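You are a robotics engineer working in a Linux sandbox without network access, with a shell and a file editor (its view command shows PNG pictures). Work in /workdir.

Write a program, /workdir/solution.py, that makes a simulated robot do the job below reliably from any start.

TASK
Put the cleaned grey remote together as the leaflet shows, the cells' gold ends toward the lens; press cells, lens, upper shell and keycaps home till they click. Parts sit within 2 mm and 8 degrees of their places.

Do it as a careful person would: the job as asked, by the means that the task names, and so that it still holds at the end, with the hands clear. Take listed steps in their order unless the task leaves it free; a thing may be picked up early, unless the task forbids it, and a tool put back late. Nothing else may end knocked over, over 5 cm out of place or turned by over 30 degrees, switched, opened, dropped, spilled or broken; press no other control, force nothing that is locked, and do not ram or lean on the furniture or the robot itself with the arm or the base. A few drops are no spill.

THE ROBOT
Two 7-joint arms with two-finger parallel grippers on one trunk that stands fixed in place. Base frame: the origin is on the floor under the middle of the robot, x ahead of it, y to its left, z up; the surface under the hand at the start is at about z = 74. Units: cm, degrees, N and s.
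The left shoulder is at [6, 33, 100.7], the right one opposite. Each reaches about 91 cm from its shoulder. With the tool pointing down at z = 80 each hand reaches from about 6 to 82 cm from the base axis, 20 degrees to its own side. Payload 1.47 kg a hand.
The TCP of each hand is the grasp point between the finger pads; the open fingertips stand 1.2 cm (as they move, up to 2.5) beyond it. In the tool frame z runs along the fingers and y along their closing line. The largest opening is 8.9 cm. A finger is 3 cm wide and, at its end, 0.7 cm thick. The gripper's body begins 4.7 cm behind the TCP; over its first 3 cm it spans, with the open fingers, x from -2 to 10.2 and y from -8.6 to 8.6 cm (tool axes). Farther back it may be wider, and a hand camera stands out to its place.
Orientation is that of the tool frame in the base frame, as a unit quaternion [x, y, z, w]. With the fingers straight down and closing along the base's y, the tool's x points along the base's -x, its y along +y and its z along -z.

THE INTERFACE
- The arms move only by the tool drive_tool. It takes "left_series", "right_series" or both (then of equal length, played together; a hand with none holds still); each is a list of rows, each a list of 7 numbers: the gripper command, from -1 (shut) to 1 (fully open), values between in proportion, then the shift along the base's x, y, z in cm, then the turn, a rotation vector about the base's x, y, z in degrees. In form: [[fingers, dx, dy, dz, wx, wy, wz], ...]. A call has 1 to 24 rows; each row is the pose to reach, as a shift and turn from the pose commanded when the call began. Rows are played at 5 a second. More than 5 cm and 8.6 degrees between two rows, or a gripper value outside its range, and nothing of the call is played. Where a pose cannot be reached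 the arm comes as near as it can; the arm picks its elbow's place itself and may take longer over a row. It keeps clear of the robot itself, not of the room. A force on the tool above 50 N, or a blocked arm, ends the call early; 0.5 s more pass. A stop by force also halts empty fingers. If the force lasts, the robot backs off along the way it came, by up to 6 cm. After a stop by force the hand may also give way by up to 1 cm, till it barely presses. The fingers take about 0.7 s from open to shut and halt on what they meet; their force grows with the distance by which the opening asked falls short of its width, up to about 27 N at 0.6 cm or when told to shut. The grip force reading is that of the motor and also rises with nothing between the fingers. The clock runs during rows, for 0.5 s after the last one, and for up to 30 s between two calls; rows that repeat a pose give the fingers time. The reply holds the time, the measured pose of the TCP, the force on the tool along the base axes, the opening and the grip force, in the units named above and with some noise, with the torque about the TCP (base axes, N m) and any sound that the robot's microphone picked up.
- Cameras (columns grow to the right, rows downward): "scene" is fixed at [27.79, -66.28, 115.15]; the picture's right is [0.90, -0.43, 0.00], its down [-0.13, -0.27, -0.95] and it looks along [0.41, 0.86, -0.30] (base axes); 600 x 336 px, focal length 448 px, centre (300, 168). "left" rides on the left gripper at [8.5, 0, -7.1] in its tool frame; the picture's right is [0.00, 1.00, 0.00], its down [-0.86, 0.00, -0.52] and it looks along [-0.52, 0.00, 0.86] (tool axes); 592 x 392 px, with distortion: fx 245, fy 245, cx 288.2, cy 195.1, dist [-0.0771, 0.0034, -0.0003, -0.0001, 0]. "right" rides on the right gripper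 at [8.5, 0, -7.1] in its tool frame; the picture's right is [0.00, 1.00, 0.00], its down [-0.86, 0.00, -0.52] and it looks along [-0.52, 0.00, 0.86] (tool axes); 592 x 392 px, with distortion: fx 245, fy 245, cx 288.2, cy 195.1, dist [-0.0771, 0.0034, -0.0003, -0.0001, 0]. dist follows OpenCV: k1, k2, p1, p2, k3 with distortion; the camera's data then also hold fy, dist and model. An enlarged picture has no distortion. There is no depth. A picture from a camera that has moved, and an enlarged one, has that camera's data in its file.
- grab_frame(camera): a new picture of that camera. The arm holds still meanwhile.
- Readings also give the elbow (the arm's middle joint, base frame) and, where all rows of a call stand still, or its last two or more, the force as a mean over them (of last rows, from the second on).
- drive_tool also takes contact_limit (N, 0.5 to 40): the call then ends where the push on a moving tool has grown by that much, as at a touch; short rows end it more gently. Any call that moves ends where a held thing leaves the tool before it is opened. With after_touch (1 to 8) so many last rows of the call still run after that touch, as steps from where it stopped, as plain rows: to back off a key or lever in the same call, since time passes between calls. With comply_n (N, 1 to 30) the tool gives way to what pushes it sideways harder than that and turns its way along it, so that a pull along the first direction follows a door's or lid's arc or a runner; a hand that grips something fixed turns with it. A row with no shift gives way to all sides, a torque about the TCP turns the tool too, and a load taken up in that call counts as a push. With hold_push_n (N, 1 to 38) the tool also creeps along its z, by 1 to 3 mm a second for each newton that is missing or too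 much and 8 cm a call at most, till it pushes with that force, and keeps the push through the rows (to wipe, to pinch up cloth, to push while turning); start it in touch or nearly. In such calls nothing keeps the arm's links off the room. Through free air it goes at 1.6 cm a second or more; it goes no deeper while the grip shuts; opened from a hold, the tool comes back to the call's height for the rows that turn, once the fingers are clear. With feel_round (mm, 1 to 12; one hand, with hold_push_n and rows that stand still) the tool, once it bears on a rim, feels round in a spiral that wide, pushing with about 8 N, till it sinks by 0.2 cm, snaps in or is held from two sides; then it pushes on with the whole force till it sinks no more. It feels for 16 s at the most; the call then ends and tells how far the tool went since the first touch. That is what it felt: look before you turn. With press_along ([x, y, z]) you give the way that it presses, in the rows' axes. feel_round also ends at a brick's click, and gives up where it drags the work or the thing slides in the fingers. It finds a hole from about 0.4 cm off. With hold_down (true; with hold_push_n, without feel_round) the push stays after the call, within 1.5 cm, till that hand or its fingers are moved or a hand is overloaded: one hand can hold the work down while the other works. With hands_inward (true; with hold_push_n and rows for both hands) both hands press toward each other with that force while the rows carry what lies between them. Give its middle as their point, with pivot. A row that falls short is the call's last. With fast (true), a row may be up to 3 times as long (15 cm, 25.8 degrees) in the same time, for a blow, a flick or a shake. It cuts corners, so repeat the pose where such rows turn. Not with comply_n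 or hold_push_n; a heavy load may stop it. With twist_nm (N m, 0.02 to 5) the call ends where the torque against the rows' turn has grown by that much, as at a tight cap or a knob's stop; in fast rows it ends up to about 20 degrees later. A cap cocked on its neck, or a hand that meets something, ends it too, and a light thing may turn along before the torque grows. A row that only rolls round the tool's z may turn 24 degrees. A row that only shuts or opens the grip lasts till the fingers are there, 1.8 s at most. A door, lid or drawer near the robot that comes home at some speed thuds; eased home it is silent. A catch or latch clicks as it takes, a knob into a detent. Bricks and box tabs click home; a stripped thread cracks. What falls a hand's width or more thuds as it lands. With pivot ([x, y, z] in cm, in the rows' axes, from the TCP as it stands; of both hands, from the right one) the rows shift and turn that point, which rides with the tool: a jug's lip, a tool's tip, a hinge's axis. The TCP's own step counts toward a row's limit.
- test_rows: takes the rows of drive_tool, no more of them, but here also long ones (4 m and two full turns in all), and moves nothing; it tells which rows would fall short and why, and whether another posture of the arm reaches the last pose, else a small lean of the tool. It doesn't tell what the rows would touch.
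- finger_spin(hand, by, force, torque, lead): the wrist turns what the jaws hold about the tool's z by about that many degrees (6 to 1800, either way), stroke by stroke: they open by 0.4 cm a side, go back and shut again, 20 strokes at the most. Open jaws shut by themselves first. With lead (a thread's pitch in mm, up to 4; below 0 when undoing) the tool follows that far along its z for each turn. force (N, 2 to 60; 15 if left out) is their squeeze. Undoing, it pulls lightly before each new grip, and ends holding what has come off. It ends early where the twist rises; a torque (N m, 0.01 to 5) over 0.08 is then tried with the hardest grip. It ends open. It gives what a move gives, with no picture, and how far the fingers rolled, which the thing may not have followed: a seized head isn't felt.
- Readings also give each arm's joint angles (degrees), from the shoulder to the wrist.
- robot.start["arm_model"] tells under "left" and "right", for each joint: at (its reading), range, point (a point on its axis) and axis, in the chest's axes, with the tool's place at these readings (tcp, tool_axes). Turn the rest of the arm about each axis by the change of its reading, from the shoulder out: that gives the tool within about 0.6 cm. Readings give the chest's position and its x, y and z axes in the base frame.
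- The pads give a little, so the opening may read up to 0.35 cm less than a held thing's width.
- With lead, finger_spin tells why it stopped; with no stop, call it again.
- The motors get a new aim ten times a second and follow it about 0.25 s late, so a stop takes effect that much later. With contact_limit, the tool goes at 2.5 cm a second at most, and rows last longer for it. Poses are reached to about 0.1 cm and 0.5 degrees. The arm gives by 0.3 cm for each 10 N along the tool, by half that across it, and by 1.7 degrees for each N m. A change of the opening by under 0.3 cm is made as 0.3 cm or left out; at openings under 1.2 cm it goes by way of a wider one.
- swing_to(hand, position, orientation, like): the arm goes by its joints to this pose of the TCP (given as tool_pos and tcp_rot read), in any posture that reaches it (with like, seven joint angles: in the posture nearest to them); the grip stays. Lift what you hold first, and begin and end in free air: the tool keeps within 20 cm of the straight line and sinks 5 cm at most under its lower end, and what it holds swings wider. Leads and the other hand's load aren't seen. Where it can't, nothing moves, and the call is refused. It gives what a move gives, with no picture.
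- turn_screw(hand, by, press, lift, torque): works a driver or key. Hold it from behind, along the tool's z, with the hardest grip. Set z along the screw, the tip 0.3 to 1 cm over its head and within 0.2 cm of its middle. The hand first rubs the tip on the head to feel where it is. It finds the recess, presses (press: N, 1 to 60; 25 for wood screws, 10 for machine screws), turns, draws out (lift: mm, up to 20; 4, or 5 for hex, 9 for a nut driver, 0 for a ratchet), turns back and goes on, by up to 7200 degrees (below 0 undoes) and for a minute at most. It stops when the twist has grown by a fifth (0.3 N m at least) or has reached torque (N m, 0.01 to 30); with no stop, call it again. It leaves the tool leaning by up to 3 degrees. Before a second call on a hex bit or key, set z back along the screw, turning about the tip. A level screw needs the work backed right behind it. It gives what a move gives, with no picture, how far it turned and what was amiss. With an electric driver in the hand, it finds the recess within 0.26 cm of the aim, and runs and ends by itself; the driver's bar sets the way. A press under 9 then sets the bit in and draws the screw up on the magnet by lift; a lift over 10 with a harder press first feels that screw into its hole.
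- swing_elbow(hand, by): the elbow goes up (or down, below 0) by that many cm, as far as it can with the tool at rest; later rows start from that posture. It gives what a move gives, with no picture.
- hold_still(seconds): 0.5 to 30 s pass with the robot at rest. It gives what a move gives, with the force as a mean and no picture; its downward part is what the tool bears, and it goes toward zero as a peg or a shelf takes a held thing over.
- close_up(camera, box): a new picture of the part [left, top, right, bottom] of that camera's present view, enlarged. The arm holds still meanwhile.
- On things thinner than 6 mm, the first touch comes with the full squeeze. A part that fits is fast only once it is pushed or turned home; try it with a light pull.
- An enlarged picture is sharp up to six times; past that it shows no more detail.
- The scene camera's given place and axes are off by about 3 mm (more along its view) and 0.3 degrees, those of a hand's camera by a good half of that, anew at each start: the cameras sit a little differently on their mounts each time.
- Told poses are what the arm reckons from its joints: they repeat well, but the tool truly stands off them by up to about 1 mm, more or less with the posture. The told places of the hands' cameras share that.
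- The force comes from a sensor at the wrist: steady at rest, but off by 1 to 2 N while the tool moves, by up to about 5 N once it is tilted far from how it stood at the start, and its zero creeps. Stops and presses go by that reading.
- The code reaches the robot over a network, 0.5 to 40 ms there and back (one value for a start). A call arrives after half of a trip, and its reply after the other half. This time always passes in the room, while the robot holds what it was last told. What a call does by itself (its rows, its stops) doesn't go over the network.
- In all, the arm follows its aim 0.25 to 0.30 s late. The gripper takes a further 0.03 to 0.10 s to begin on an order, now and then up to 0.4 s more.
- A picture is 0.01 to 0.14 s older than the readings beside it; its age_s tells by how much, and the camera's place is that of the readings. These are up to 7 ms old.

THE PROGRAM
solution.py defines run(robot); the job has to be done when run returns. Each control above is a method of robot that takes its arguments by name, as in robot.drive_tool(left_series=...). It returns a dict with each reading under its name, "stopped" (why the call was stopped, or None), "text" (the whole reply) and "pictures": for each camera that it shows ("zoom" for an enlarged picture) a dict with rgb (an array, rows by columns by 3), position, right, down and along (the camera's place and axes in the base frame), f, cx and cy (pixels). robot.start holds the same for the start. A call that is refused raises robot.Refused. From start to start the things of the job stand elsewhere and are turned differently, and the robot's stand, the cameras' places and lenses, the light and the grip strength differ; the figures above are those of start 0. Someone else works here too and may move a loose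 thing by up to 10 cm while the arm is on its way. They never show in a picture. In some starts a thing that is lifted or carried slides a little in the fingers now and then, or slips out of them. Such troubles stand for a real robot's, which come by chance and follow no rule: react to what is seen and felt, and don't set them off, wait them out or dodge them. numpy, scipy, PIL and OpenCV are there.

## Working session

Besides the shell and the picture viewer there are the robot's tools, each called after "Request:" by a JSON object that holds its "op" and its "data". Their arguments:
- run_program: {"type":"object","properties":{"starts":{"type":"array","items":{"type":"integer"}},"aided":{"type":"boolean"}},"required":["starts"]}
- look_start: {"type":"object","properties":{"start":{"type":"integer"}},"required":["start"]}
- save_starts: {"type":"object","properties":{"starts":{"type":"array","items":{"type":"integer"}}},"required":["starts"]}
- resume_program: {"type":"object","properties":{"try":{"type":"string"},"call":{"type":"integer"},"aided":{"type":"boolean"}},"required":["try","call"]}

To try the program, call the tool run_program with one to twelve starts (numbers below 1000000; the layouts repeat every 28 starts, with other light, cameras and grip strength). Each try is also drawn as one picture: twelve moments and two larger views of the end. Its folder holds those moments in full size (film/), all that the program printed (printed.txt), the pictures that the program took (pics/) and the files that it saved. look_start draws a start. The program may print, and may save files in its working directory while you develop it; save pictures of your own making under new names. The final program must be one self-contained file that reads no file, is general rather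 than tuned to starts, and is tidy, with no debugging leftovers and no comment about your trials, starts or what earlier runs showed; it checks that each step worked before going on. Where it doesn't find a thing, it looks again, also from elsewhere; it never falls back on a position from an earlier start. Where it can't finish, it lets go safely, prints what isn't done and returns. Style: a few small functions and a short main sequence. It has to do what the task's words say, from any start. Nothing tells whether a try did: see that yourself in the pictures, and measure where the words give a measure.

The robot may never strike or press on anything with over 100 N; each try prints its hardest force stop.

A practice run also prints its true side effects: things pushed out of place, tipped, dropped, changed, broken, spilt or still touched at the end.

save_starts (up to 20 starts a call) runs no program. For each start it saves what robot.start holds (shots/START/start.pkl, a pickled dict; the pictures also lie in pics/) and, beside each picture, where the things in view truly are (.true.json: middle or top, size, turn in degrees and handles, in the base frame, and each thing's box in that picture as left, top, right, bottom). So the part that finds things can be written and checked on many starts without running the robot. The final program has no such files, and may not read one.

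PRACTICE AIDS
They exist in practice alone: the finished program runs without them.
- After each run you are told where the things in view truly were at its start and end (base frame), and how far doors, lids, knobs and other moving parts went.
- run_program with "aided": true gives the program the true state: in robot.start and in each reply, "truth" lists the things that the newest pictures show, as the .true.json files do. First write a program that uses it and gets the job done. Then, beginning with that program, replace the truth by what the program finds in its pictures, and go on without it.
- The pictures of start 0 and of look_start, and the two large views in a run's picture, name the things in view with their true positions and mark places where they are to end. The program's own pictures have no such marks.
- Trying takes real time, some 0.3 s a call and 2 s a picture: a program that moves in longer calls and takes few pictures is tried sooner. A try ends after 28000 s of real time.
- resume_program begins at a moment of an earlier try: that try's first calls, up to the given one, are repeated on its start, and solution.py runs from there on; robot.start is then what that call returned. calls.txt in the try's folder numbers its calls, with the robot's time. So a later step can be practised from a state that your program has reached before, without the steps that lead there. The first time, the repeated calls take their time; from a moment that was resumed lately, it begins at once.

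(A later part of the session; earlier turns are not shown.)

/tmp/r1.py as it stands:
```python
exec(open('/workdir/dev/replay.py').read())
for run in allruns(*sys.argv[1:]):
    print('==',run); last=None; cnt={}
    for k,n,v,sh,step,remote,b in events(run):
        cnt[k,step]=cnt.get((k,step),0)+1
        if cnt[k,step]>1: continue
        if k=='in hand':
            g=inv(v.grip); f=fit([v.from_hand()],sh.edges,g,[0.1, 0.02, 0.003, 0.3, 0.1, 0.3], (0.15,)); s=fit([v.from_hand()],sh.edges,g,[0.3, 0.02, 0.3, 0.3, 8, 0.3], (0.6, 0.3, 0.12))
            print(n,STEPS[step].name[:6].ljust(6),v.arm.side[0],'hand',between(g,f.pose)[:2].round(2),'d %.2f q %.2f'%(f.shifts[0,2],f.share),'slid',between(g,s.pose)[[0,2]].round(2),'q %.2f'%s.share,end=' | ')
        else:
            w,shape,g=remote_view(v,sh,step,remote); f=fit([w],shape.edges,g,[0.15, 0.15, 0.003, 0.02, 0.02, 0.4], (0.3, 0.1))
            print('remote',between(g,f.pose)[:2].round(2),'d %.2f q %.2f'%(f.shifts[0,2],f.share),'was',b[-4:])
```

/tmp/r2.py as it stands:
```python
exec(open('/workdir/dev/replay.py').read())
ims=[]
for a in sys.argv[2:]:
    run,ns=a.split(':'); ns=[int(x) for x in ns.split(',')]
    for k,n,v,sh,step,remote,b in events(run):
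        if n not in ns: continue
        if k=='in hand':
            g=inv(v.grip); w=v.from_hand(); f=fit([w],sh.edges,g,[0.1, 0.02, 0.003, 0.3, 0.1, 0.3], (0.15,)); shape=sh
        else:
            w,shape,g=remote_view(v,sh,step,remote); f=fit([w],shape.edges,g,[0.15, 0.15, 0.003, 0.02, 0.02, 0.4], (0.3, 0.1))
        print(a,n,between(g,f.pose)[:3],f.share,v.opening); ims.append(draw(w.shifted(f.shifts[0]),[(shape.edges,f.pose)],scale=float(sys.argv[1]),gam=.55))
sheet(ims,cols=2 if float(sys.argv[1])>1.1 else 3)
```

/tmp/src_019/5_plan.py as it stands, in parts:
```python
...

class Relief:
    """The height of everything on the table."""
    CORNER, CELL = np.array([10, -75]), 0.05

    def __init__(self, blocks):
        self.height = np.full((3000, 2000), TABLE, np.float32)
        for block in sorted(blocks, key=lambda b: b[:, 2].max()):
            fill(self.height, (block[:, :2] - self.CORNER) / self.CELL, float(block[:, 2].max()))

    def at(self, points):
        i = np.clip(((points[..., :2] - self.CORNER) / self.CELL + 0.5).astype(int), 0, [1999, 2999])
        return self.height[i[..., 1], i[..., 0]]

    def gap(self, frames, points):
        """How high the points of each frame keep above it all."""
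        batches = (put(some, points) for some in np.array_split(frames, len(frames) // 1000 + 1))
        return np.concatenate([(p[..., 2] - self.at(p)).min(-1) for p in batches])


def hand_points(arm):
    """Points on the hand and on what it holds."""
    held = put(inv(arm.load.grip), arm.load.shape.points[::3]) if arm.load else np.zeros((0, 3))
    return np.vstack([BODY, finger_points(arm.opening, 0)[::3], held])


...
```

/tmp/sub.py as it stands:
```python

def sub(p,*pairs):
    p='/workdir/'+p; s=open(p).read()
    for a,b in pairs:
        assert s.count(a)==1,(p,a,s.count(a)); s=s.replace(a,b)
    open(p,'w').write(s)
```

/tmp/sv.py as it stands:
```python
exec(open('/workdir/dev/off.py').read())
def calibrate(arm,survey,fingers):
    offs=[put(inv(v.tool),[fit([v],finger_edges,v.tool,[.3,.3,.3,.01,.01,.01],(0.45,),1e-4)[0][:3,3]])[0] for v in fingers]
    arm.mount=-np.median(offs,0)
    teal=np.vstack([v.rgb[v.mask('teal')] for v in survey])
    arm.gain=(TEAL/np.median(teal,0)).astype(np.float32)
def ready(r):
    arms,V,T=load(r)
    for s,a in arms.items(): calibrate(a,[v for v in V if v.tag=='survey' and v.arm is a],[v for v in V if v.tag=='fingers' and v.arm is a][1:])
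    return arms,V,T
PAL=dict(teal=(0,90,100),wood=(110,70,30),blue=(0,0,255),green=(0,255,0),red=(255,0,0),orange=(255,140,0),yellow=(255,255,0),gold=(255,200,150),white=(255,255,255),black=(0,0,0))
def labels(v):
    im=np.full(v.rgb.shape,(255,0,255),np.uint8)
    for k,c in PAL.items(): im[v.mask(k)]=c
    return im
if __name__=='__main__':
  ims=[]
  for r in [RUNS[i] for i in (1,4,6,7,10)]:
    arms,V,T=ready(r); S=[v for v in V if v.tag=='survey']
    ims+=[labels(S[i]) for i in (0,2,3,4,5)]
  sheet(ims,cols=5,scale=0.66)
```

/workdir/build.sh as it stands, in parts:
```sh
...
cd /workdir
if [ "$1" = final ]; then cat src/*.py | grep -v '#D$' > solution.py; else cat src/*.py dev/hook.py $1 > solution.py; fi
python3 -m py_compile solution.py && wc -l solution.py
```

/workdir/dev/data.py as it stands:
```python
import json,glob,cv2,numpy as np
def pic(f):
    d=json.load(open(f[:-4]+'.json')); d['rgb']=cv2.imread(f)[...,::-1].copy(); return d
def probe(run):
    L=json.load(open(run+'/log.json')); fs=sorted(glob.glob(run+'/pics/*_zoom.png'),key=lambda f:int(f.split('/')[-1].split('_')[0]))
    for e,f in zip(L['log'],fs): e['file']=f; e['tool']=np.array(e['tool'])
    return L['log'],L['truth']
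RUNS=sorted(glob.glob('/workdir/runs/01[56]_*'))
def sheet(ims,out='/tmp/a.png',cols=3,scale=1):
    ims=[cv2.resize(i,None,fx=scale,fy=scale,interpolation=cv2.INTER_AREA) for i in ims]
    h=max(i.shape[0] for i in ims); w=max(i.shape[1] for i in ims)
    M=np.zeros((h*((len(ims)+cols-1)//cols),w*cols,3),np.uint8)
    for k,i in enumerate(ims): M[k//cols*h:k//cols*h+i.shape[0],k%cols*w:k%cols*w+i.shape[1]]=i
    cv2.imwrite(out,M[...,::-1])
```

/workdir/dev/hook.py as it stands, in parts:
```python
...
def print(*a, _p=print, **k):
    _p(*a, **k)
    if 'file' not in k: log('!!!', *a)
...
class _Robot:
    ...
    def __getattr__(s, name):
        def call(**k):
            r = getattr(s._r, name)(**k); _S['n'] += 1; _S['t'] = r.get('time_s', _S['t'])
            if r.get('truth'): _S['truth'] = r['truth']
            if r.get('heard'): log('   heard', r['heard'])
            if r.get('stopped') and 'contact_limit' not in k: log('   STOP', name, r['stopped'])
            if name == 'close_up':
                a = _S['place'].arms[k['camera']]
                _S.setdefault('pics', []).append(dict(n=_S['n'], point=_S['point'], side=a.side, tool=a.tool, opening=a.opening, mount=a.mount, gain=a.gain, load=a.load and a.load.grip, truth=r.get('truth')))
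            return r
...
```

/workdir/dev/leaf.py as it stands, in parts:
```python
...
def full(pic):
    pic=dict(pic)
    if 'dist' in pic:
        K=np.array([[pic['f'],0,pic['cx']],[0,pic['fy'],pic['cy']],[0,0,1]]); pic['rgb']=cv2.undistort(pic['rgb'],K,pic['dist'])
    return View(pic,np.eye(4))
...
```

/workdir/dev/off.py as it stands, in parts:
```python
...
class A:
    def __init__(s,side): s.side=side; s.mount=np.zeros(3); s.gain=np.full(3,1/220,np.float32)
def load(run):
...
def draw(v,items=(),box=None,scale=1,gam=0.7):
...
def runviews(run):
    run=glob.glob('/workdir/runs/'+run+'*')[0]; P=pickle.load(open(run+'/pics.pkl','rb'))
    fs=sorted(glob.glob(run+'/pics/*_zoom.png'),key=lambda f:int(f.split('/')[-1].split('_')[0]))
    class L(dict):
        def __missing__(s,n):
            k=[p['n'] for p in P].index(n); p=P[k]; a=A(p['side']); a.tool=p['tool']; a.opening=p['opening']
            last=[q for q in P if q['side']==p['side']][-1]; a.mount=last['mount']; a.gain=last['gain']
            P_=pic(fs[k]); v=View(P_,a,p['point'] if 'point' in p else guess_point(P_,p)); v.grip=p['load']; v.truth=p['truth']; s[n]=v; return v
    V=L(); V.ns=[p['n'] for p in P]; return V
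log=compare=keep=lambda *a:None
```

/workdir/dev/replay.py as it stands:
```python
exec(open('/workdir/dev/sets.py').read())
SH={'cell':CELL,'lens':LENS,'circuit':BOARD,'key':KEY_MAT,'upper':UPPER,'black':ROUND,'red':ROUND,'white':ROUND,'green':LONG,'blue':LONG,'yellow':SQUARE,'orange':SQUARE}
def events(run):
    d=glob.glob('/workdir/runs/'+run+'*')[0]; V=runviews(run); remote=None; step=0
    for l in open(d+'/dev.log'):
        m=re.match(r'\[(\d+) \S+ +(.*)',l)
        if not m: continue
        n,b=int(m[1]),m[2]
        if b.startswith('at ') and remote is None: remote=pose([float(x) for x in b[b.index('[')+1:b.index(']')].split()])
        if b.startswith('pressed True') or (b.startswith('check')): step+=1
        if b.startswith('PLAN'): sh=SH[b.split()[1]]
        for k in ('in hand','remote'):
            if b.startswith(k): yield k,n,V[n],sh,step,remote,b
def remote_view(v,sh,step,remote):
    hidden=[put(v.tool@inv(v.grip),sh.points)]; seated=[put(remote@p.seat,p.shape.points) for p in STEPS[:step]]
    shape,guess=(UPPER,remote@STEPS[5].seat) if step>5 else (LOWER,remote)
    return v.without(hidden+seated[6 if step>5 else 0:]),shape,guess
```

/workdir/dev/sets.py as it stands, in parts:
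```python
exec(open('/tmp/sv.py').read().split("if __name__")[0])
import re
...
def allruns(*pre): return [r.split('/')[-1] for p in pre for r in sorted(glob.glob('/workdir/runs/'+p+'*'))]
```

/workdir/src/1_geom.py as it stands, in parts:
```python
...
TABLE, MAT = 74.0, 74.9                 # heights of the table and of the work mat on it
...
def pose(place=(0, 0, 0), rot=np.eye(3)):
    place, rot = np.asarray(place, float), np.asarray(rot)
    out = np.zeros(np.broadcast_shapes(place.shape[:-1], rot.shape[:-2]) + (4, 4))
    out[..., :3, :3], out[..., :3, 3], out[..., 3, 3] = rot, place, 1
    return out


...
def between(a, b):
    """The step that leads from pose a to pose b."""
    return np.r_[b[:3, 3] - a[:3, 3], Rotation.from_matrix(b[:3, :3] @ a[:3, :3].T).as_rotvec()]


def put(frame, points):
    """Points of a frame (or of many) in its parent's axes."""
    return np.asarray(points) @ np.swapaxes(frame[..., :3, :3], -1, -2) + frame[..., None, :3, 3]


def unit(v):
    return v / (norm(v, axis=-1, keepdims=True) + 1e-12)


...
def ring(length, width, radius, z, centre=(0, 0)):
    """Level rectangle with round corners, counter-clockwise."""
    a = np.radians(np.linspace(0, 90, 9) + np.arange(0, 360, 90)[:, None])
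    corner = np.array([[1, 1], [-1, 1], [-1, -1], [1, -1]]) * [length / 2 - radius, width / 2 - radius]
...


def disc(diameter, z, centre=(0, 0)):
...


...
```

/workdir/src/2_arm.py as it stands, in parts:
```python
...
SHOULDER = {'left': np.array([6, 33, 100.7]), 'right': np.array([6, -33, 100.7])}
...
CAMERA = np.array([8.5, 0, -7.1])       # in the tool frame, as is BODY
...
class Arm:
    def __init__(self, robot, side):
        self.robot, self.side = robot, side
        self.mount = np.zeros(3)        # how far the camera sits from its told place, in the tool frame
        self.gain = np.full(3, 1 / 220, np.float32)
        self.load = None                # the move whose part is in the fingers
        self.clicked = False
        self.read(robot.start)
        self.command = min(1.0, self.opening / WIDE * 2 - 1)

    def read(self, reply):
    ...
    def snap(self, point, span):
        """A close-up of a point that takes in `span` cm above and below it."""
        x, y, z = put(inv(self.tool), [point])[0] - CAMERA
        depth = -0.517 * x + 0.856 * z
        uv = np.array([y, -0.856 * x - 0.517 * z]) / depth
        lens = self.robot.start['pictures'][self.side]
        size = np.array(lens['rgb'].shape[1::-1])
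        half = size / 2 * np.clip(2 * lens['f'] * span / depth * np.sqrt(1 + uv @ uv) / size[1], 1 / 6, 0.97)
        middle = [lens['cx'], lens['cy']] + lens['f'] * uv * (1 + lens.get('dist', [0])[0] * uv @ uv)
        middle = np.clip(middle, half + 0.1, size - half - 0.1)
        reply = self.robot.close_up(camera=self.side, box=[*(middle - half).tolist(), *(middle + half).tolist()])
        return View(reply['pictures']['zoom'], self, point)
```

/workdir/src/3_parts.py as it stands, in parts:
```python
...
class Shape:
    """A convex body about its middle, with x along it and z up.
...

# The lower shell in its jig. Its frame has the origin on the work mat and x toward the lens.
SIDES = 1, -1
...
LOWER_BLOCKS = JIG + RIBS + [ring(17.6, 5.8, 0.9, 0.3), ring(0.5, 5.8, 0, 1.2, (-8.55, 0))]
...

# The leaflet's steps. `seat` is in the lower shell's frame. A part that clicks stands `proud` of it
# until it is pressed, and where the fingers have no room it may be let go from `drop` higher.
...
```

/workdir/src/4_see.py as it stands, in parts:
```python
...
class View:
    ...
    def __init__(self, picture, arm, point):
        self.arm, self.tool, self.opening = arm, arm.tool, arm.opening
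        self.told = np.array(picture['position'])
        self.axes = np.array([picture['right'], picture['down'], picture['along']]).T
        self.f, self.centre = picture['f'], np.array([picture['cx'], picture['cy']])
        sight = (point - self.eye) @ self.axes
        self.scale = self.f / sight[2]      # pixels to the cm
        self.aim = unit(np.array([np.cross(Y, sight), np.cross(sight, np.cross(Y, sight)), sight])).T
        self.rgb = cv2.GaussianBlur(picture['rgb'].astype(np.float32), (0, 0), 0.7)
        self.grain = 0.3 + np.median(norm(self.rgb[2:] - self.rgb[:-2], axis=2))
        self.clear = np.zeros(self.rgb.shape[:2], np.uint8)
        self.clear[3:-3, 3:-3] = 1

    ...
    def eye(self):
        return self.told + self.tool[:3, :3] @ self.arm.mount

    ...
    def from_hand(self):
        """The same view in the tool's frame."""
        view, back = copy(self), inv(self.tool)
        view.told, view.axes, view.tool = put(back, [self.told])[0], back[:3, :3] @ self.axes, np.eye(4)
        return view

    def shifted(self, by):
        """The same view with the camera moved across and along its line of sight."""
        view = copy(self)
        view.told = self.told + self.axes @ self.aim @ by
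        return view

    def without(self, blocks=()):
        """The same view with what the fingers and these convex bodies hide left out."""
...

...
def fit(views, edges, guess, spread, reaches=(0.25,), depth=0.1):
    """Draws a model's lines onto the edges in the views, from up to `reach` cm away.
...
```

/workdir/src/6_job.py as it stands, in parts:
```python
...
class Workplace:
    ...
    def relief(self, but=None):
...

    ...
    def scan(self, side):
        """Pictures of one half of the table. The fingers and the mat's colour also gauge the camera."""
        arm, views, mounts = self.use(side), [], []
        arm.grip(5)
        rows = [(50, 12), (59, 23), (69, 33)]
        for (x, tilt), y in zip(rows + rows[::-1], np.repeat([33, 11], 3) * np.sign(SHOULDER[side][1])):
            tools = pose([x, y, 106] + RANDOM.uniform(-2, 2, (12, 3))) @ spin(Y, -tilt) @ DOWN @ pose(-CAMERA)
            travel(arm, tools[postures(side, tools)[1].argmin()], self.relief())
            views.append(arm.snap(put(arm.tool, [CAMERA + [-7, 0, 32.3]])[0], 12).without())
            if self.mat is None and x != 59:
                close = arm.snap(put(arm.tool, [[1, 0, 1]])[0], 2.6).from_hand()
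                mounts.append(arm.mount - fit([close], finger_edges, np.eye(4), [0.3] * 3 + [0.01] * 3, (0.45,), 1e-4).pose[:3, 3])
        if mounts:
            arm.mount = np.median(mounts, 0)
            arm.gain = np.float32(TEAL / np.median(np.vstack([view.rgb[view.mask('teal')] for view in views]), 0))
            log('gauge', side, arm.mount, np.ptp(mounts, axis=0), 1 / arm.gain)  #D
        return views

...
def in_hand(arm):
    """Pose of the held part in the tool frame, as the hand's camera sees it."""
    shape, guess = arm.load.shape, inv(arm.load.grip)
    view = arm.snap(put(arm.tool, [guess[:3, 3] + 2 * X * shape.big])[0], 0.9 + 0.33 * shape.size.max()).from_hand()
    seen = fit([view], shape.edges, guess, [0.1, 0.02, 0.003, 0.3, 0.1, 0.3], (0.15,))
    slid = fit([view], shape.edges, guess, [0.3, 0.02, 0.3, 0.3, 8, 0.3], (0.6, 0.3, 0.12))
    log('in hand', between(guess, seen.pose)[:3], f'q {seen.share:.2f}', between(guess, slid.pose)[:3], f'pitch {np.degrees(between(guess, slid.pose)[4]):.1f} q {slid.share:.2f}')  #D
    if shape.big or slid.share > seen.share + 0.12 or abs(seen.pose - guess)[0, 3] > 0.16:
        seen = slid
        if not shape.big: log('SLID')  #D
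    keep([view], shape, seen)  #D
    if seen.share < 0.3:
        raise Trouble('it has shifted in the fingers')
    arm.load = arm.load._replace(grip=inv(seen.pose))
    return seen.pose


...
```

```bash
cd /workdir && cat > /tmp/e.py <<'E'
exec(open('/tmp/sub.py').read())
sub('src/4_see.py',
("        self.told = np.array(picture['position'])\n","        self.offset = np.zeros(3)\n"),
("return self.told + self.tool[:3, :3] @ self.arm.mount","return put(self.tool, [self.arm.camera])[0] + self.offset"),
("""        view, back = copy(self), inv(self.tool)
        view.told, view.axes, view.tool = put(back, [self.told])[0], back[:3, :3] @ self.axes, np.eye(4)""","""        view = copy(self)
        view.axes, view.tool = self.tool[:3, :3].T @ self.axes, np.eye(4)"""),
("view.told = self.told + self.axes @ self.aim @ by","view.offset = self.axes @ self.aim @ by"))
sub('src/2_arm.py',
("        self.mount = np.zeros(3)        # how far the camera sits from its told place, in the tool frame\n",""),
("        self.command = min(","        self.camera = put(inv(self.tool), [robot.start['pictures'][side]['position']])[0]\n        self.command = min("),
("[point])[0] - CAMERA","[point])[0] - self.camera"))
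sub('src/6_job.py',("mounts.append(arm.mount - fit","mounts.append(arm.camera - fit"),("arm.mount = np.median","arm.camera = np.median"),("side, arm.mount,","side, arm.camera - CAMERA,"),
("shape.size.max()).from_hand()","shape.size.max()).without().from_hand()"))
sub('dev/hook.py',("mount=a.mount","camera=a.camera"))
sub('dev/off.py',("s.mount=np.zeros(3);","s.camera=CAMERA+0.;"),
("a.mount=last['mount']; ","a.camera=cams.get(p['side'],CAMERA); "),
("    class L(dict):","    cams={}\n    class L(dict):"),
("V.ns=[p['n'] for p in P]; return V","""V.ns=[p['n'] for p in P]
    for side in SHOULDER: cams[side]=gauge([V[p['n']] for p in P[:20] if p['side']==side and V[p['n']].f>700])
    V.clear(); return V
def gauge(vs): return CAMERA-np.median([fit([v.from_hand()],finger_edges,np.eye(4),[.3]*3+[.01]*3,(.45,),1e-4).pose[:3,3] for v in vs],0)"""))
s=open('/tmp/sv.py').read().split('\n'); s[2:4]=['    arm.camera=gauge(fingers)']; open('/tmp/sv.py','w').write('\n'.join(s))
E
python3 /tmp/e.py; cp /tmp/sv.py dev/sv.py; cp /tmp/sub.py dev/sub.py; sed -i 's#/tmp/sv.py#/workdir/dev/sv.py#' dev/sets.py; sed -i 's/\[v.from_hand()\]/[v.without().from_hand()]/g' /tmp/r1.py; sed -i 's/w=v.from_hand()/w=v.without().from_hand()/' /tmp/r2.py; python3 /tmp/r1.py 018 019 | cut -c1-130
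```

```text
== 018_start5
54 cell   r hand [0.12 0.  ] d -0.08 q 0.64 slid [-0.04  0.17] q 0.87 | remote [0.04 0.04] d 0.00 q 0.59 was 0.58
119 cell   r hand [-0.04  0.02] d 0.02 q 0.88 slid [-0.01 -0.03] q 0.88 | remote [-0.16  0.04] d 0.09 q 0.50 was 0.53
433 lens   l hand [ 0.04 -0.  ] d -0.07 q 0.84 slid [-0.01  0.07] q 0.85 | remote [-0.01  0.02] d 0.02 q 0.43 was 0.44
463 circui l hand [0.03 0.01] d -0.10 q 0.80 slid [-0.03  0.06] q 0.85 | remote [-0.05  0.07] d 0.09 q 0.62 was 0.54
488 key ma l hand [0.05 0.02] d -0.07 q 0.82 slid [0.   0.08] q 0.86 | remote [-0.06 -0.01] d 0.08 q 0.76 was 0.75
510 upper  l hand [-0.04  0.01] d 0.11 q 0.88 slid [ 0.02 -0.09] q 0.89 | remote [ 0.03 -0.03] d 0.01 q 0.86 was 0.87
545 black  l hand [0.05 0.01] d 0.03 q 0.77 slid [ 0.07 -0.02] q 0.78 | remote [-0.03  0.01] d 0.03 q 0.78 was 0.78
577 red ke l hand [0.05 0.02] d -0.00 q 0.84 slid [0.05 0.  ] q 0.86 | remote [-0.    0.07] d 0.03 q 0.86 was 0.85
615 green  r hand [-0.07  0.01] d 0.05 q 0.54 slid [ 0.04 -0.16] q 0.76 | remote [0.01 0.04] d -0.00 q 0.89 was 0.88
654 blue k l hand [-0.02  0.01] d -0.02 q 0.82 slid [-0.03  0.02] q 0.82 | remote [-0.03 -0.01] d 0.10 q 0.89 was 0.88
695 yellow l hand [0.   0.02] d -0.02 q 0.82 slid [-0.02  0.02] q 0.82 | remote [-0.06 -0.04] d 0.04 q 0.91 was 0.91
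734 orange l hand [0.02 0.01] d 0.01 q 0.19 slid [0.02 0.26] q 0.78 | remote [-0.01  0.09] d 0.02 q 0.89 was 0.88
769 white  l hand [0.03 0.  ] d 0.05 q 0.79 slid [ 0.06 -0.04] q 0.79 | remote [-0.03  0.05] d 0.01 q 0.93 was 0.91
804 white  l hand [0.03 0.02] d 0.04 q 0.78 slid [ 0.04 -0.02] q 0.79 | remote [-0.05  0.02] d 0.07 q 0.72 was 0.72
841 white  l hand [0.02 0.03] d 0.02 q 0.81 slid [ 0.03 -0.01] q 0.83 | remote [-0.03  0.01] d 0.03 q 0.92 was 0.91
884 white  l hand [0.02 0.02] d 0.05 q 0.78 slid [ 0.05 -0.03] q 0.78 | remote [-0.03  0.04] d 0.05 q 0.78 was 0.77
== 019_start106
54 cell   r hand [0.09 0.04] d -0.04 q 0.83 slid [0.06 0.03] q 0.83 | remote [0.04 0.06] d 0.02 q 0.60 was 0.55
88 cell   r hand [0.01 0.03] d 0.04 q 0.78 slid [ 0.05 -0.03] q 0.79 | remote [-0.04 -0.15] d 0.07 q 0.56 was 0.57
== 019_start110
54 cell   r hand [ 0.07 -0.01] d -0.05 q 0.88 slid [0.04 0.03] q 0.88 | remote [ 0.05 -0.04] d 0.04 q 0.64 was 0.54
89 cell   r hand [0.03 0.03] d -0.04 q 0.82 slid [ 0.04 -0.01] q 0.87 | remote [-0.04  0.05] d -0.01 q 0.59 was 0.55
188 lens   r hand [ 0.08 -0.  ] d -0.10 q 0.85 slid [-0.   0.1] q 0.88 | remote [-0.01  0.06] d -0.01 q 0.43 was 0.43
225 circui l hand [-0.03  0.03] d 0.08 q 0.45 slid [ 0.05 -0.22] q 0.65 | remote [-0.08 -0.28] d 0.11 q 0.57 was 0.62
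253 key ma l hand [0.07 0.01] d 0.02 q 0.29 slid [ 0.12 -0.28] q 0.58 | remote [-0.03 -0.05] d 0.00 q 0.59 was 0.66
== 019_start84
54 cell   r hand [-0.11  0.01] d -0.04 q 0.63 slid [ 0.05 -0.14] q 0.81 | remote [ 0.08 -0.09] d 0.11 q 0.57 was 0.51
93 cell   r hand [-0.04  0.01] d 0.07 q 0.68 slid [-0.02 -0.02] q 0.72 | remote [-0.04 -0.1 ] d 0.04 q 0.56 was 0.52
196 lens   l hand [-0.03 -0.01] d 0.01 q 0.87 slid [-0.02 -0.01] q 0.88 | remote [-0.01 -0.1 ] d 0.09 q 0.39 was 0.32
230 circui l hand [ 0.08 -0.01] d 0.04 q 0.81 slid [ 0.1  -0.01] q 0.88 | remote [0.01 0.25] d 0.14 q 0.62 was 0.41
252 key ma l hand [-0.08 -0.03] d 0.07 q 0.43 slid [-0.19 -0.14] q 0.61 | remote [-0.05  0.1 ] d 0.14 q 0.67 was 0.48
== 019_start87
92 cell   r hand [ 0.   -0.07] d -0.01 q 0.31 slid [ 0.35 -0.4 ] q 0.60 | remote [-0.17  0.02] d -0.01 q 0.40 was 0.47
128 cell   r hand [ 0.12 -0.03] d 0.01 q 0.26 slid [ 0.47 -0.39] q 0.65 | remote [0.01 0.13] d -0.03 q 0.46 was 0.44
268 lens   l hand [0.03 0.01] d -0.09 q 0.83 slid [ 0.12 -0.11] q 0.81 | remote [ 0.26 -0.05] d -0.01 q 0.39 was 0.26
== 019_start95
54 cell   r hand [0.06 0.  ] d 0.05 q 0.84 slid [ 0.08 -0.02] q 0.84 | remote [-0.23 -0.02] d 0.07 q 0.52 was 0.57
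95 cell   r hand [-0.01 -0.03] d -0.02 q 0.81 slid [ 0.01 -0.03] q 0.83 | remote [ 0.15 -0.12] d 0.02 q 0.60 was 0.31
== 019_start97
54 cell   r hand [ 0.03 -0.  ] d -0.08 q 0.85 slid [-0.03  0.06] q 0.85 | remote [ 0.08 -0.17] d -0.05 q 0.67 was 0.63
88 cell   r hand [ 0.15 -0.  ] d -0.04 q 0.85 slid [0.09 0.06] q 0.88 | remote [-0.02 -0.03] d 0.08 q 0.62 was 0.62
206 lens   r hand [ 0.17 -0.01] d -0.06 q 0.81 slid [0.1  0.07] q 0.84 | remote [0.11 0.02] d -0.02 q 0.40 was 0.39
243 circui l hand [-0.05 -0.01] d -0.00 q 0.85 slid [-0.05  0.  ] q 0.85 | remote [-0.04  0.03] d 0.19 q 0.68 was 0.59
267 key ma l hand [ 0.02 -0.01] d 0.06 q 0.88 slid [ 0.06 -0.05] q 0.88 | remote [-0.04 -0.07] d 0.13 q 0.70 was 0.66
```

```bash
cd /workdir && cat > /tmp/e.py <<'E'
exec(open('/tmp/sub.py').read())
sub('dev/off.py',("def gauge(vs): return CAMERA-np.median([fit([v.from_hand()],","""def aimed(w,point):
    sight=(np.array(point)-w.eye)@w.axes; w.scale=w.f/sight[2]; w.aim=unit(np.array([np.cross(Y, sight), np.cross(sight, np.cross(Y, sight)), sight])).T; return w
def gauge(vs): return CAMERA-np.median([fit([aimed(v.from_hand(),[1,0,1])],"""))
E
python3 /tmp/e.py; sed -i 's/\[v.without().from_hand()\]/[aimed(v.without().from_hand(),g[:3,3])]/g' /tmp/r1.py; python3 /tmp/r1.py 019_start110 019_start8 | cut -c1-130;  cat > /tmp/g3.py <<'E'
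exec(open('/workdir/dev/replay.py').read())
for run in allruns('019'):
    V=runviews(run)
    for side in SHOULDER:
      vs=[V[n] for n in V.ns[:20] if V[n].arm.side==side and V[n].f>700]; print(run,side,(vs[0].arm.camera-CAMERA).round(2),end=' ')
      for v in vs: v.arm.camera=CAMERA
      F=[fit([aimed(v.from_hand(),[1,0,1])],finger_edges,np.eye(4),[.3]*3+[.01]*3,(.45,),1e-4) for v in vs]
      print(np.ptp([f.pose[:3,3] for f in F],axis=0).round(2),[round(float(f.share),2) for f in F])
E
python3 /tmp/g3.py
```

```text
== 019_start110
54 cell   r hand [ 0.07 -0.01] d -0.05 q 0.88 slid [0.04 0.03] q 0.88 | remote [ 0.05 -0.04] d 0.04 q 0.64 was 0.54
89 cell   r hand [0.03 0.03] d -0.04 q 0.82 slid [ 0.04 -0.01] q 0.87 | remote [-0.04  0.05] d -0.00 q 0.59 was 0.55
188 lens   r hand [ 0.08 -0.  ] d -0.10 q 0.85 slid [-0.    0.09] q 0.88 | remote [-0.01  0.06] d -0.01 q 0.43 was 0.43
225 circui l hand [ 0.02 -0.01] d 0.01 q 0.84 slid [ 0.03 -0.01] q 0.84 | remote [0.01 0.01] d 0.14 q 0.66 was 0.62
253 key ma l hand [0.06 0.01] d 0.07 q 0.80 slid [ 0.1  -0.04] q 0.81 | remote [-0.15  0.02] d 0.14 q 0.74 was 0.66
== 019_start84
54 cell   r hand [-0.11  0.01] d -0.04 q 0.63 slid [ 0.05 -0.13] q 0.81 | remote [ 0.09 -0.09] d 0.11 q 0.57 was 0.51
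93 cell   r hand [-0.04  0.01] d 0.07 q 0.67 slid [-0.02 -0.02] q 0.73 | remote [-0.04 -0.1 ] d 0.04 q 0.56 was 0.52
196 lens   l hand [-0.02  0.01] d -0.00 q 0.88 slid [-0.03  0.  ] q 0.88 | remote [-0.   -0.11] d 0.08 q 0.38 was 0.32
230 circui l hand [0.07 0.01] d 0.03 q 0.81 slid [0.1 0. ] q 0.88 | remote [0.01 0.24] d 0.13 q 0.62 was 0.41
252 key ma l hand [-0.11 -0.02] d 0.10 q 0.48 slid [-0.08 -0.14] q 0.61 | remote [-0.04  0.09] d 0.13 q 0.67 was 0.48
== 019_start87
92 cell   r hand [-0.05  0.  ] d 0.07 q 0.82 slid [ 0.03 -0.07] q 0.83 | remote [-0.31  0.07] d 0.13 q 0.54 was 0.47
128 cell   r hand [ 0.07 -0.01] d 0.12 q 0.82 slid [ 0.14 -0.08] q 0.83 | remote [-0.04  0.08] d 0.07 q 0.46 was 0.44
268 lens   l hand [0.03 0.01] d -0.09 q 0.83 slid [-0.04  0.08] q 0.85 | remote [ 0.26 -0.05] d -0.00 q 0.39 was 0.26
019_start106 left [ 0.   -0.07  0.01] [0.02 0.03 0.03] [0.64, 0.68, 0.66, 0.61]
019_start106 right [ 0.07 -0.07  0.19] [0.02 0.05 0.02] [0.64, 0.74, 0.73, 0.76]
019_start110 left [0.13 0.12 0.41] [0.02 0.02 0.02] [0.74, 0.83, 0.84, 0.83]
019_start110 right [ 0.03  0.17 -0.05] [0.02 0.02 0.02] [0.79, 0.8, 0.84, 0.74]
019_start84 left [-0.05  0.16 -0.02] [0.03 0.05 0.03] [0.75, 0.76, 0.78, 0.69]
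019_start84 right [-0.01  0.04 -0.12] [0.04 0.04 0.01] [0.7, 0.74, 0.67, 0.67]
019_start87 left [-0.03 -0.02  0.16] [0.02 0.03 0.02] [0.8, 0.83, 0.77, 0.81]
019_start87 right [-0.2   0.15  0.56] [0.01 0.02 0.01] [0.78, 0.79, 0.76, 0.8]
019_start95 left [ 0.24 -0.09  0.3 ] [0. 0. 0.] [0.78, 0.82, 0.82, 0.79]
019_start95 right [ 0.03  0.07 -0.05] [0.05 0.02 0.01] [0.76, 0.77, 0.72, 0.76]
019_start97 left [ 0.1   0.03 -0.13] [0.02 0.03 0.02] [0.74, 0.8, 0.81, 0.68]
019_start97 right [0.02 0.06 0.27] [0.03 0.04 0.02] [0.77, 0.79, 0.8, 0.79]
```

```bash
cd /workdir && cat > /tmp/e.py <<'E'
exec(open('/tmp/sub.py').read())
sub('src/2_arm.py',("        self.camera = put(inv(self.tool), [robot.start['pictures'][side]['position']])[0]\n",""),("        self.gain = np","        self.camera = CAMERA            # until it is gauged\n        self.gain = np"))
s=open('/workdir/src/3_parts.py').read()
a=s.index('# The lower shell in its jig'); b=s.index("# The leaflet's steps")
new='''

class Tray(Shape):
    """The lower shell in its jig: blocks that hide one another. The origin is on the work mat, x toward the lens."""

    def __init__(self, size, blocks, marks):
        super().__init__(size, marks=marks + blocks, solid=False)
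        self.blocks = blocks
        self.low, self.high = (np.array([f(block, 0) for block in blocks if len(block) == 4]) for f in (np.min, np.max))
        self.low[:, 2] = -1

    def edges(self, view, frame):
        point, along = self.stations[:, 0], self.stations[:, 1]
        sight = put(inv(frame), [view.eye]) - point + 1e-9
        a, b = ((side - point[:, None]) / sight[:, None] for side in (self.low + 0.03, self.high - 0.03))
        shown = ~(np.maximum(np.minimum(a, b).max(2), 0) < np.maximum(a, b).min(2)).any(1)
        return point[shown], along[shown]


def box(x0, x1, y0, y1, z):
    """The top of a block."""
    return np.array([[x0, y0, z], [x1, y0, z], [x1, y1, z], [x0, y1, z]])


'''
open('/tmp/tray.py','w').write(new)
E
python3 /tmp/e.py; cat > /tmp/v1.py <<'E'
exec(open('/workdir/dev/replay.py').read())
ims=[]
for run,ns in (('019_start97',(38,40,55,89,244)),('019_start110',(55,189,226))):
    V=runviews(run)
    for n in ns: ims.append(draw(V[n],gam=1.3,scale=1.35))
sheet(ims[:1]+ims[2:5]+ims[5:7],cols=2)
E
python3 /tmp/v1.py
```

```text
(no output)
```

View /tmp/a.png

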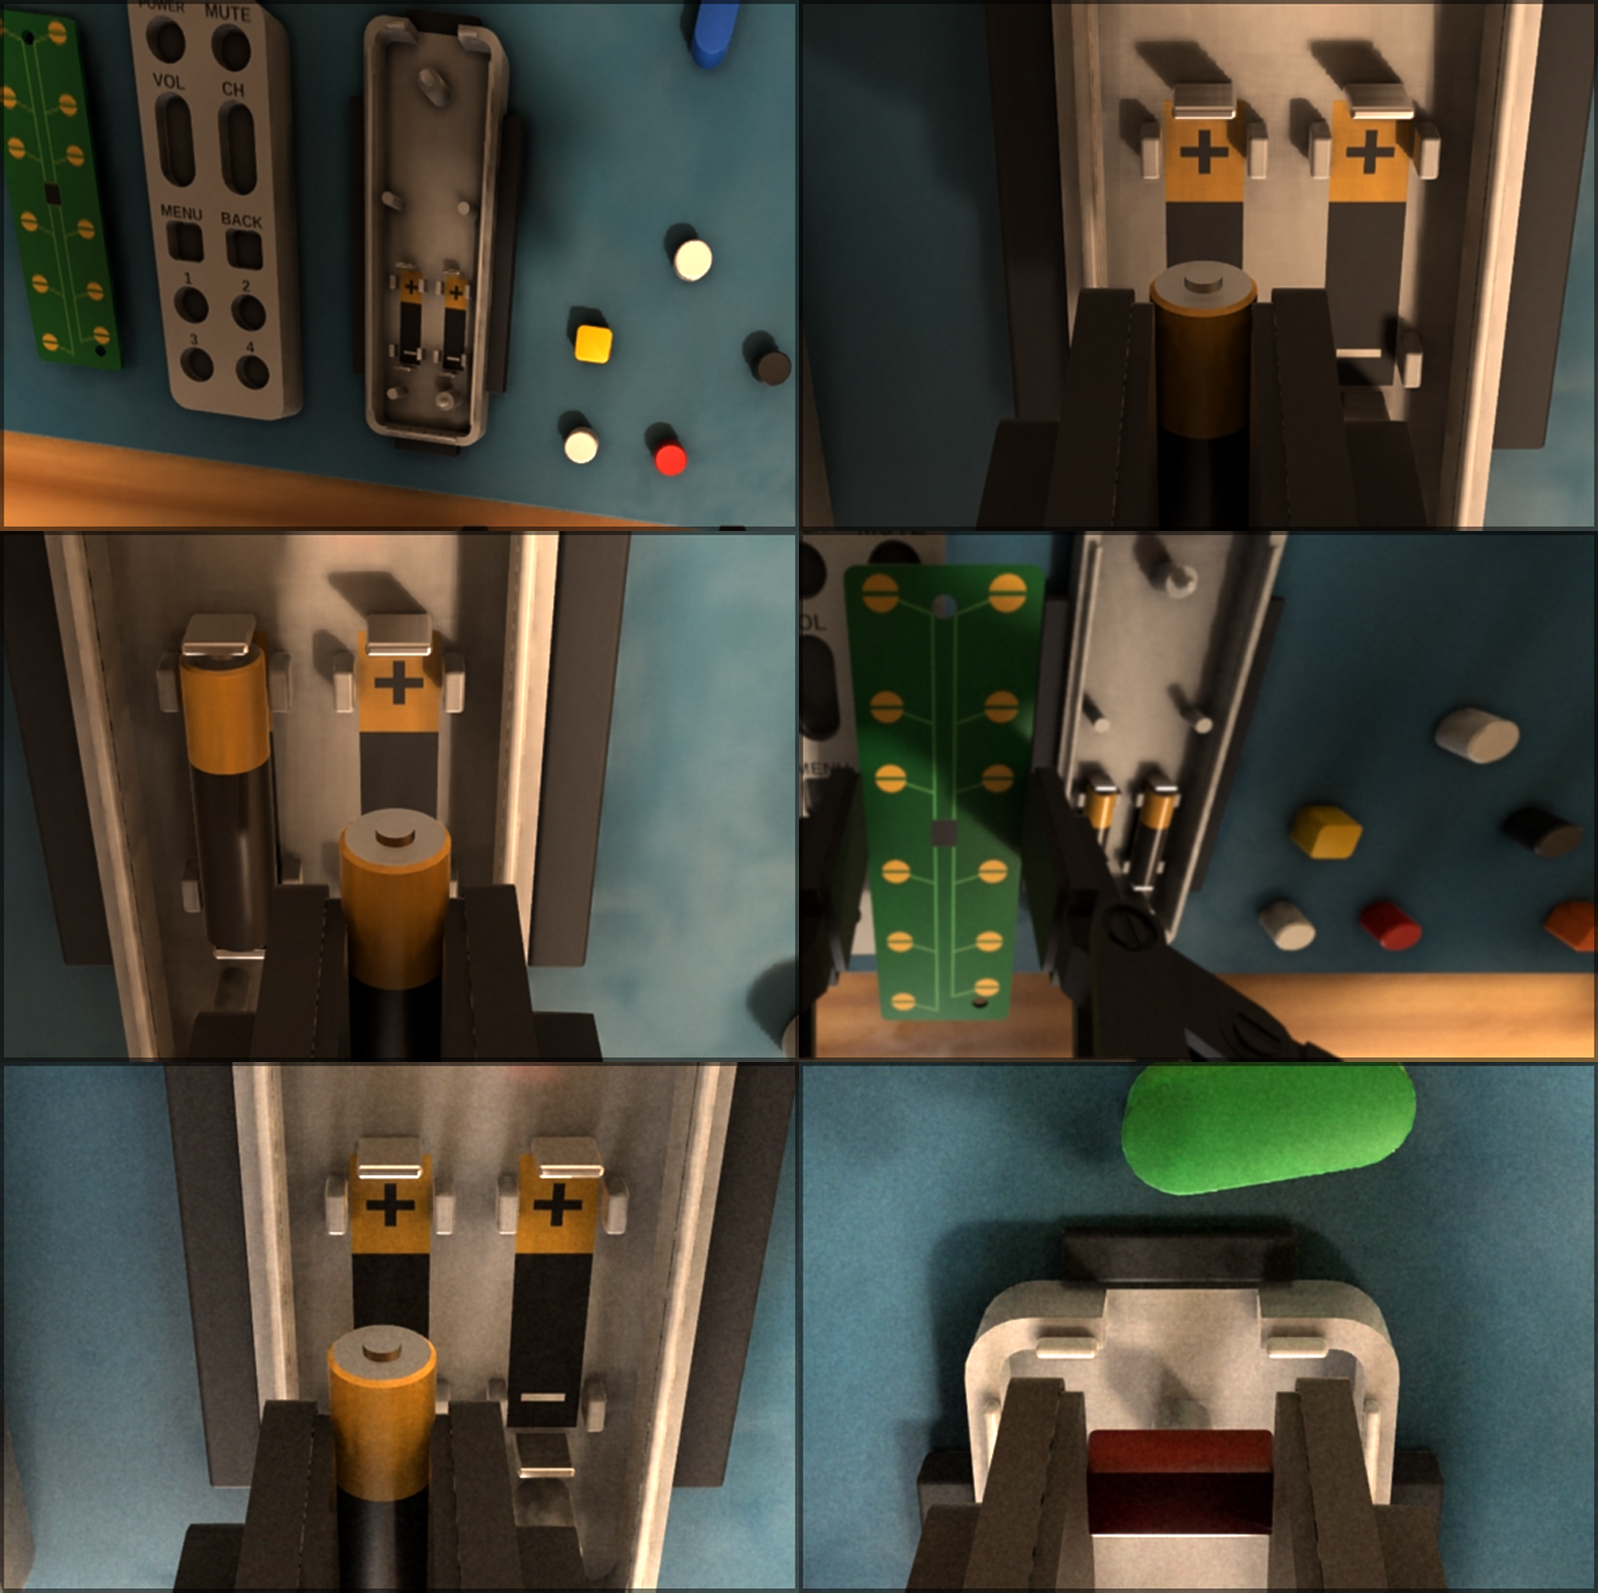

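```bash
cd /workdir && cat > /tmp/e.py <<'E'
exec(open('/tmp/sub.py').read())
s=open('/workdir/src/5_plan.py').read()
a=s.index('class Relief'); b=s.index('def hand_points')
rel=s[a:b]; open('/workdir/src/5_plan.py','w').write(s[:a]+s[b:])
open('/workdir/src/1_geom.py','a').write('\n\n'+rel.rstrip()+'\n')
sub('src/1_geom.py',('"""The height of everything on the table."""','"""The height of convex blocks over a level ground."""'),("np.array([10, -75])","np.array([-12, -75])"),
("def __init__(self, blocks):","def __init__(self, blocks, ground=TABLE):"),("np.full((3000, 2000), TABLE,","np.full((3000, 2500), ground,"),("[1999, 2999]","[2499, 2999]"))
sub('src/3_parts.py',("""

PINS = ""","""

class Tray(Shape):
    \"\"\"Lines on blocks that hide one another.\"\"\"

    def __init__(self, size, blocks, marks):
        super().__init__(size, marks=marks, solid=False)
        self.blocks, self.relief = blocks, Relief(blocks, 0)

    def edges(self, view, frame):
        point, along = self.stations[:, 0], self.stations[:, 1]
        sight = put(inv(frame), [view.eye]) - point
        way = point[:, None] + (sight / sight[:, 2:])[:, None] * np.arange(0.15, 1.8, 0.15)[:, None]
        shown = (way[..., 2] > self.relief.at(way)).all(1)
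        return point[shown], along[shown]


PINS = """))
E
python3 /tmp/e.py; cat > /tmp/w1.py <<'E'
exec(open('/workdir/dev/replay.py').read())
P0=dict(jl=12,jw=.8,jy=3.35,jz=.7,jbl=12.05,jbw=.85,el=.7,ew=3.1,ex=9.2,ebl=.75,ebw=3.15,rl=15.2,rw=.18,ry=2.53,rz=1.5,fl=.2,fw=.8,fx=8.45,fy=1.5,bw=3.8,
  g0=-.8,g1=-2.28,g2=-5.25,lw=1.04,ly=1.1,lz=.3,ol=17.6,ow=5.8,orad=.9,oz=1.2,il=16.6,iw=4.8,irad=.4,slot=1.05,bl=17.6,bwid=5.8,
  cl=.6,cw=.25,cx0=-1.4,cx1=-4.6,cy=.68,cz=.85,tl=.2,tw=.8,tx0=-.6,tx1=-5.4,tz=1.2,px=-1.55,pl=.65,pw=.12,mx=-4.6,ml=.12,mw=.6,pd=.55,pz=1.5,bd=.95)
def model(p,parts=False):
    g=type('P',(),p); S=SIDES
    jig=[ring(g.jl,g.jw,0,g.jz,(0,g.jy*s)) for s in S]+[ring(g.el,g.ew,0,g.jz,(g.ex*s,0)) for s in S]
    feet=[ring(g.jbl,g.jbw,0,0,(0,g.jy*s)) for s in S]+[ring(g.ebl,g.ebw,0,0,(g.ex*s,0)) for s in S]+[ring(g.bl,g.bwid,g.orad,0)]
    ribs=[ring(g.rl,g.rw,0,g.rz,(0,g.ry*s)) for s in S]+[ring(g.fl,g.fw,0,g.rz,(g.fx,g.fy*s)) for s in S]+[ring(g.fl,g.bw,0,g.rz,(-g.fx,0))]
    labels=[ring(a-b,g.lw,0,g.lz,((a+b)/2,g.ly*s)) for a,b in((g.g0,g.g1),(g.g1,g.g2)) for s in S]
    signs=[ring(l,w,0,g.lz,(x,g.ly*s)) for l,w,x in((g.pl,g.pw,g.px),(g.pw,g.pl,g.px),(g.ml,g.mw,g.mx)) for s in S]
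    o,i=ring(g.ol,g.ow,g.orad,g.oz),ring(g.il,g.iw,g.irad,g.oz)[::-1]
    rim=[np.vstack([o,[[g.ol/2,-g.slot,g.oz],[g.il/2,-g.slot,g.oz]],i,[[g.il/2,g.slot,g.oz],[g.ol/2,g.slot,g.oz]]])]
    clips=[ring(g.cl,g.cw,0,g.cz,(x,1.1*s+g.cy*t)) for x in(g.cx0,g.cx1) for s in S for t in S]
    cont=[ring(g.tl,g.tw,0,g.tz,(x,1.1*s)) for x in(g.tx0,g.tx1) for s in S]
    posts=[disc(g.pd,g.pz,c) for c in ((2,1.7),(2,-1.7),(-6.6,1.4))]+[disc(g.bd,g.pz,c) for c in PINS]
    G=dict(jig=jig,feet=feet,ribs=ribs,labels=labels,signs=signs,rim=rim,clips=clips,cont=cont,posts=posts)
    def mk(marks):
        t=Tray.__new__(Tray); Shape.__init__(t,(17.6,5.8,2.4),marks=marks,solid=False); t.relief=REL; return t
    return G,mk
REL=Relief(LOWER_BLOCKS+[ring(.2,3.8,0,1.5,(-8.45,0))],0)
def data():
    D=[]
    for run in allruns('018','019'):
        seen={}
        for k,n,v,sh,step,remote,b in events(run):
            if k=='remote' and step<4 and step not in seen:
                seen[step]=1; w,shape,g=remote_view(v,sh,step,remote); D.append((f'{run[9:]}:{n}',step,w,g))
        V=runviews(run)
        for n in (38,40): D.append((f'{run[9:]}:{n}',-1,V[n].without(),remote))
    return D
SP=[0.15, 0.15, 0.003, 0.02, 0.02, 0.4]
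if __name__=='__main__':
  G,mk=model(P0); M=mk(sum(G.values(),[])); ims=[]
  for tag,step,w,g in data():
    t0=time.time(); f=fit([w],M.edges,g,SP,(0.3,0.1)); print(tag,step,between(g,f.pose)[:2].round(2),'d %.2f q %.2f'%(f.shifts[0,2],f.share),end=' | ')
    if tag in('110:189','97:55','87:269','84:55'): ims.append(draw(w.shifted(f.shifts[0]),[(M.edges,f.pose)],scale=1.35,gam=.8))
  sheet(ims,cols=2)
E
python3 /tmp/w1.py
```

```text
5:55 0 [0.04 0.03] d -0.02 q 0.63 | 5:120 1 [0.05 0.04] d 0.02 q 0.53 | 5:434 2 [-0.02 -0.  ] d 0.01 q 0.49 | 5:464 3 [0.04 0.08] d 0.07 q 0.68 | 5:38 -1 [0.03 0.03] d 0.00 q 0.69 | 5:40 -1 [-0.04  0.07] d 0.03 q 0.70 | 106:55 0 [0.04 0.05] d 0.01 q 0.62 | 106:89 1 [ 0.13 -0.14] d -0.01 q 0.60 | 106:38 -1 [ 0.08 -0.07] d -0.03 q 0.68 | 106:40 -1 [ 0.11 -0.01] d 0.07 q 0.68 | 110:55 0 [ 0.05 -0.04] d 0.04 q 0.68 | 110:90 1 [-0.06  0.05] d -0.01 q 0.59 | 110:189 2 [-0.01  0.05] d -0.01 q 0.46 | 110:226 3 [-0.1   0.02] d 0.14 q 0.73 | 110:38 -1 [ 0.1  -0.06] d -0.13 q 0.72 | 110:40 -1 [-0.01  0.09] d 0.02 q 0.72 | 84:55 0 [-0.   -0.09] d 0.10 q 0.58 | 84:94 1 [-0.05 -0.1 ] d 0.03 q 0.58 | 84:197 2 [ 0.   -0.11] d 0.08 q 0.46 | 84:231 3 [0.11 0.26] d 0.11 q 0.66 | 84:38 -1 [-0.03 -0.04] d 0.07 q 0.74 | 84:40 -1 [-0.1  -0.04] d 0.15 q 0.63 | 87:93 0 [-0.14  0.07] d 0.13 q 0.54 | 87:129 1 [-0.04  0.11] d 0.14 q 0.52 | 87:269 2 [ 0.24 -0.02] d 0.13 q 0.46 | 87:38 -1 [-0.03  0.1 ] d 0.08 q 0.75 | 87:40 -1 [0.13 0.01] d 0.16 q 0.72 | 95:55 0 [ 0.12 -0.02] d 0.06 q 0.61 | 95:96 1 [ 0.06 -0.12] d 0.02 q 0.63 | 95:38 -1 [ 0.05 -0.07] d 0.02 q 0.66 | 95:40 -1 [-0.04  0.05] d 0.05 q 0.68 | 97:55 0 [ 0.09 -0.18] d -0.05 q 0.67 | 97:89 1 [-0.01 -0.03] d 0.06 q 0.63 | 97:207 2 [0.17 0.01] d -0.01 q 0.47 | 97:244 3 [-0.01  0.04] d 0.20 q 0.67 | 97:38 -1 [0.01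 0.  ] d -0.02 q 0.72 | 97:40 -1 [-0.06  0.03] d -0.02 q 0.73 | 
```

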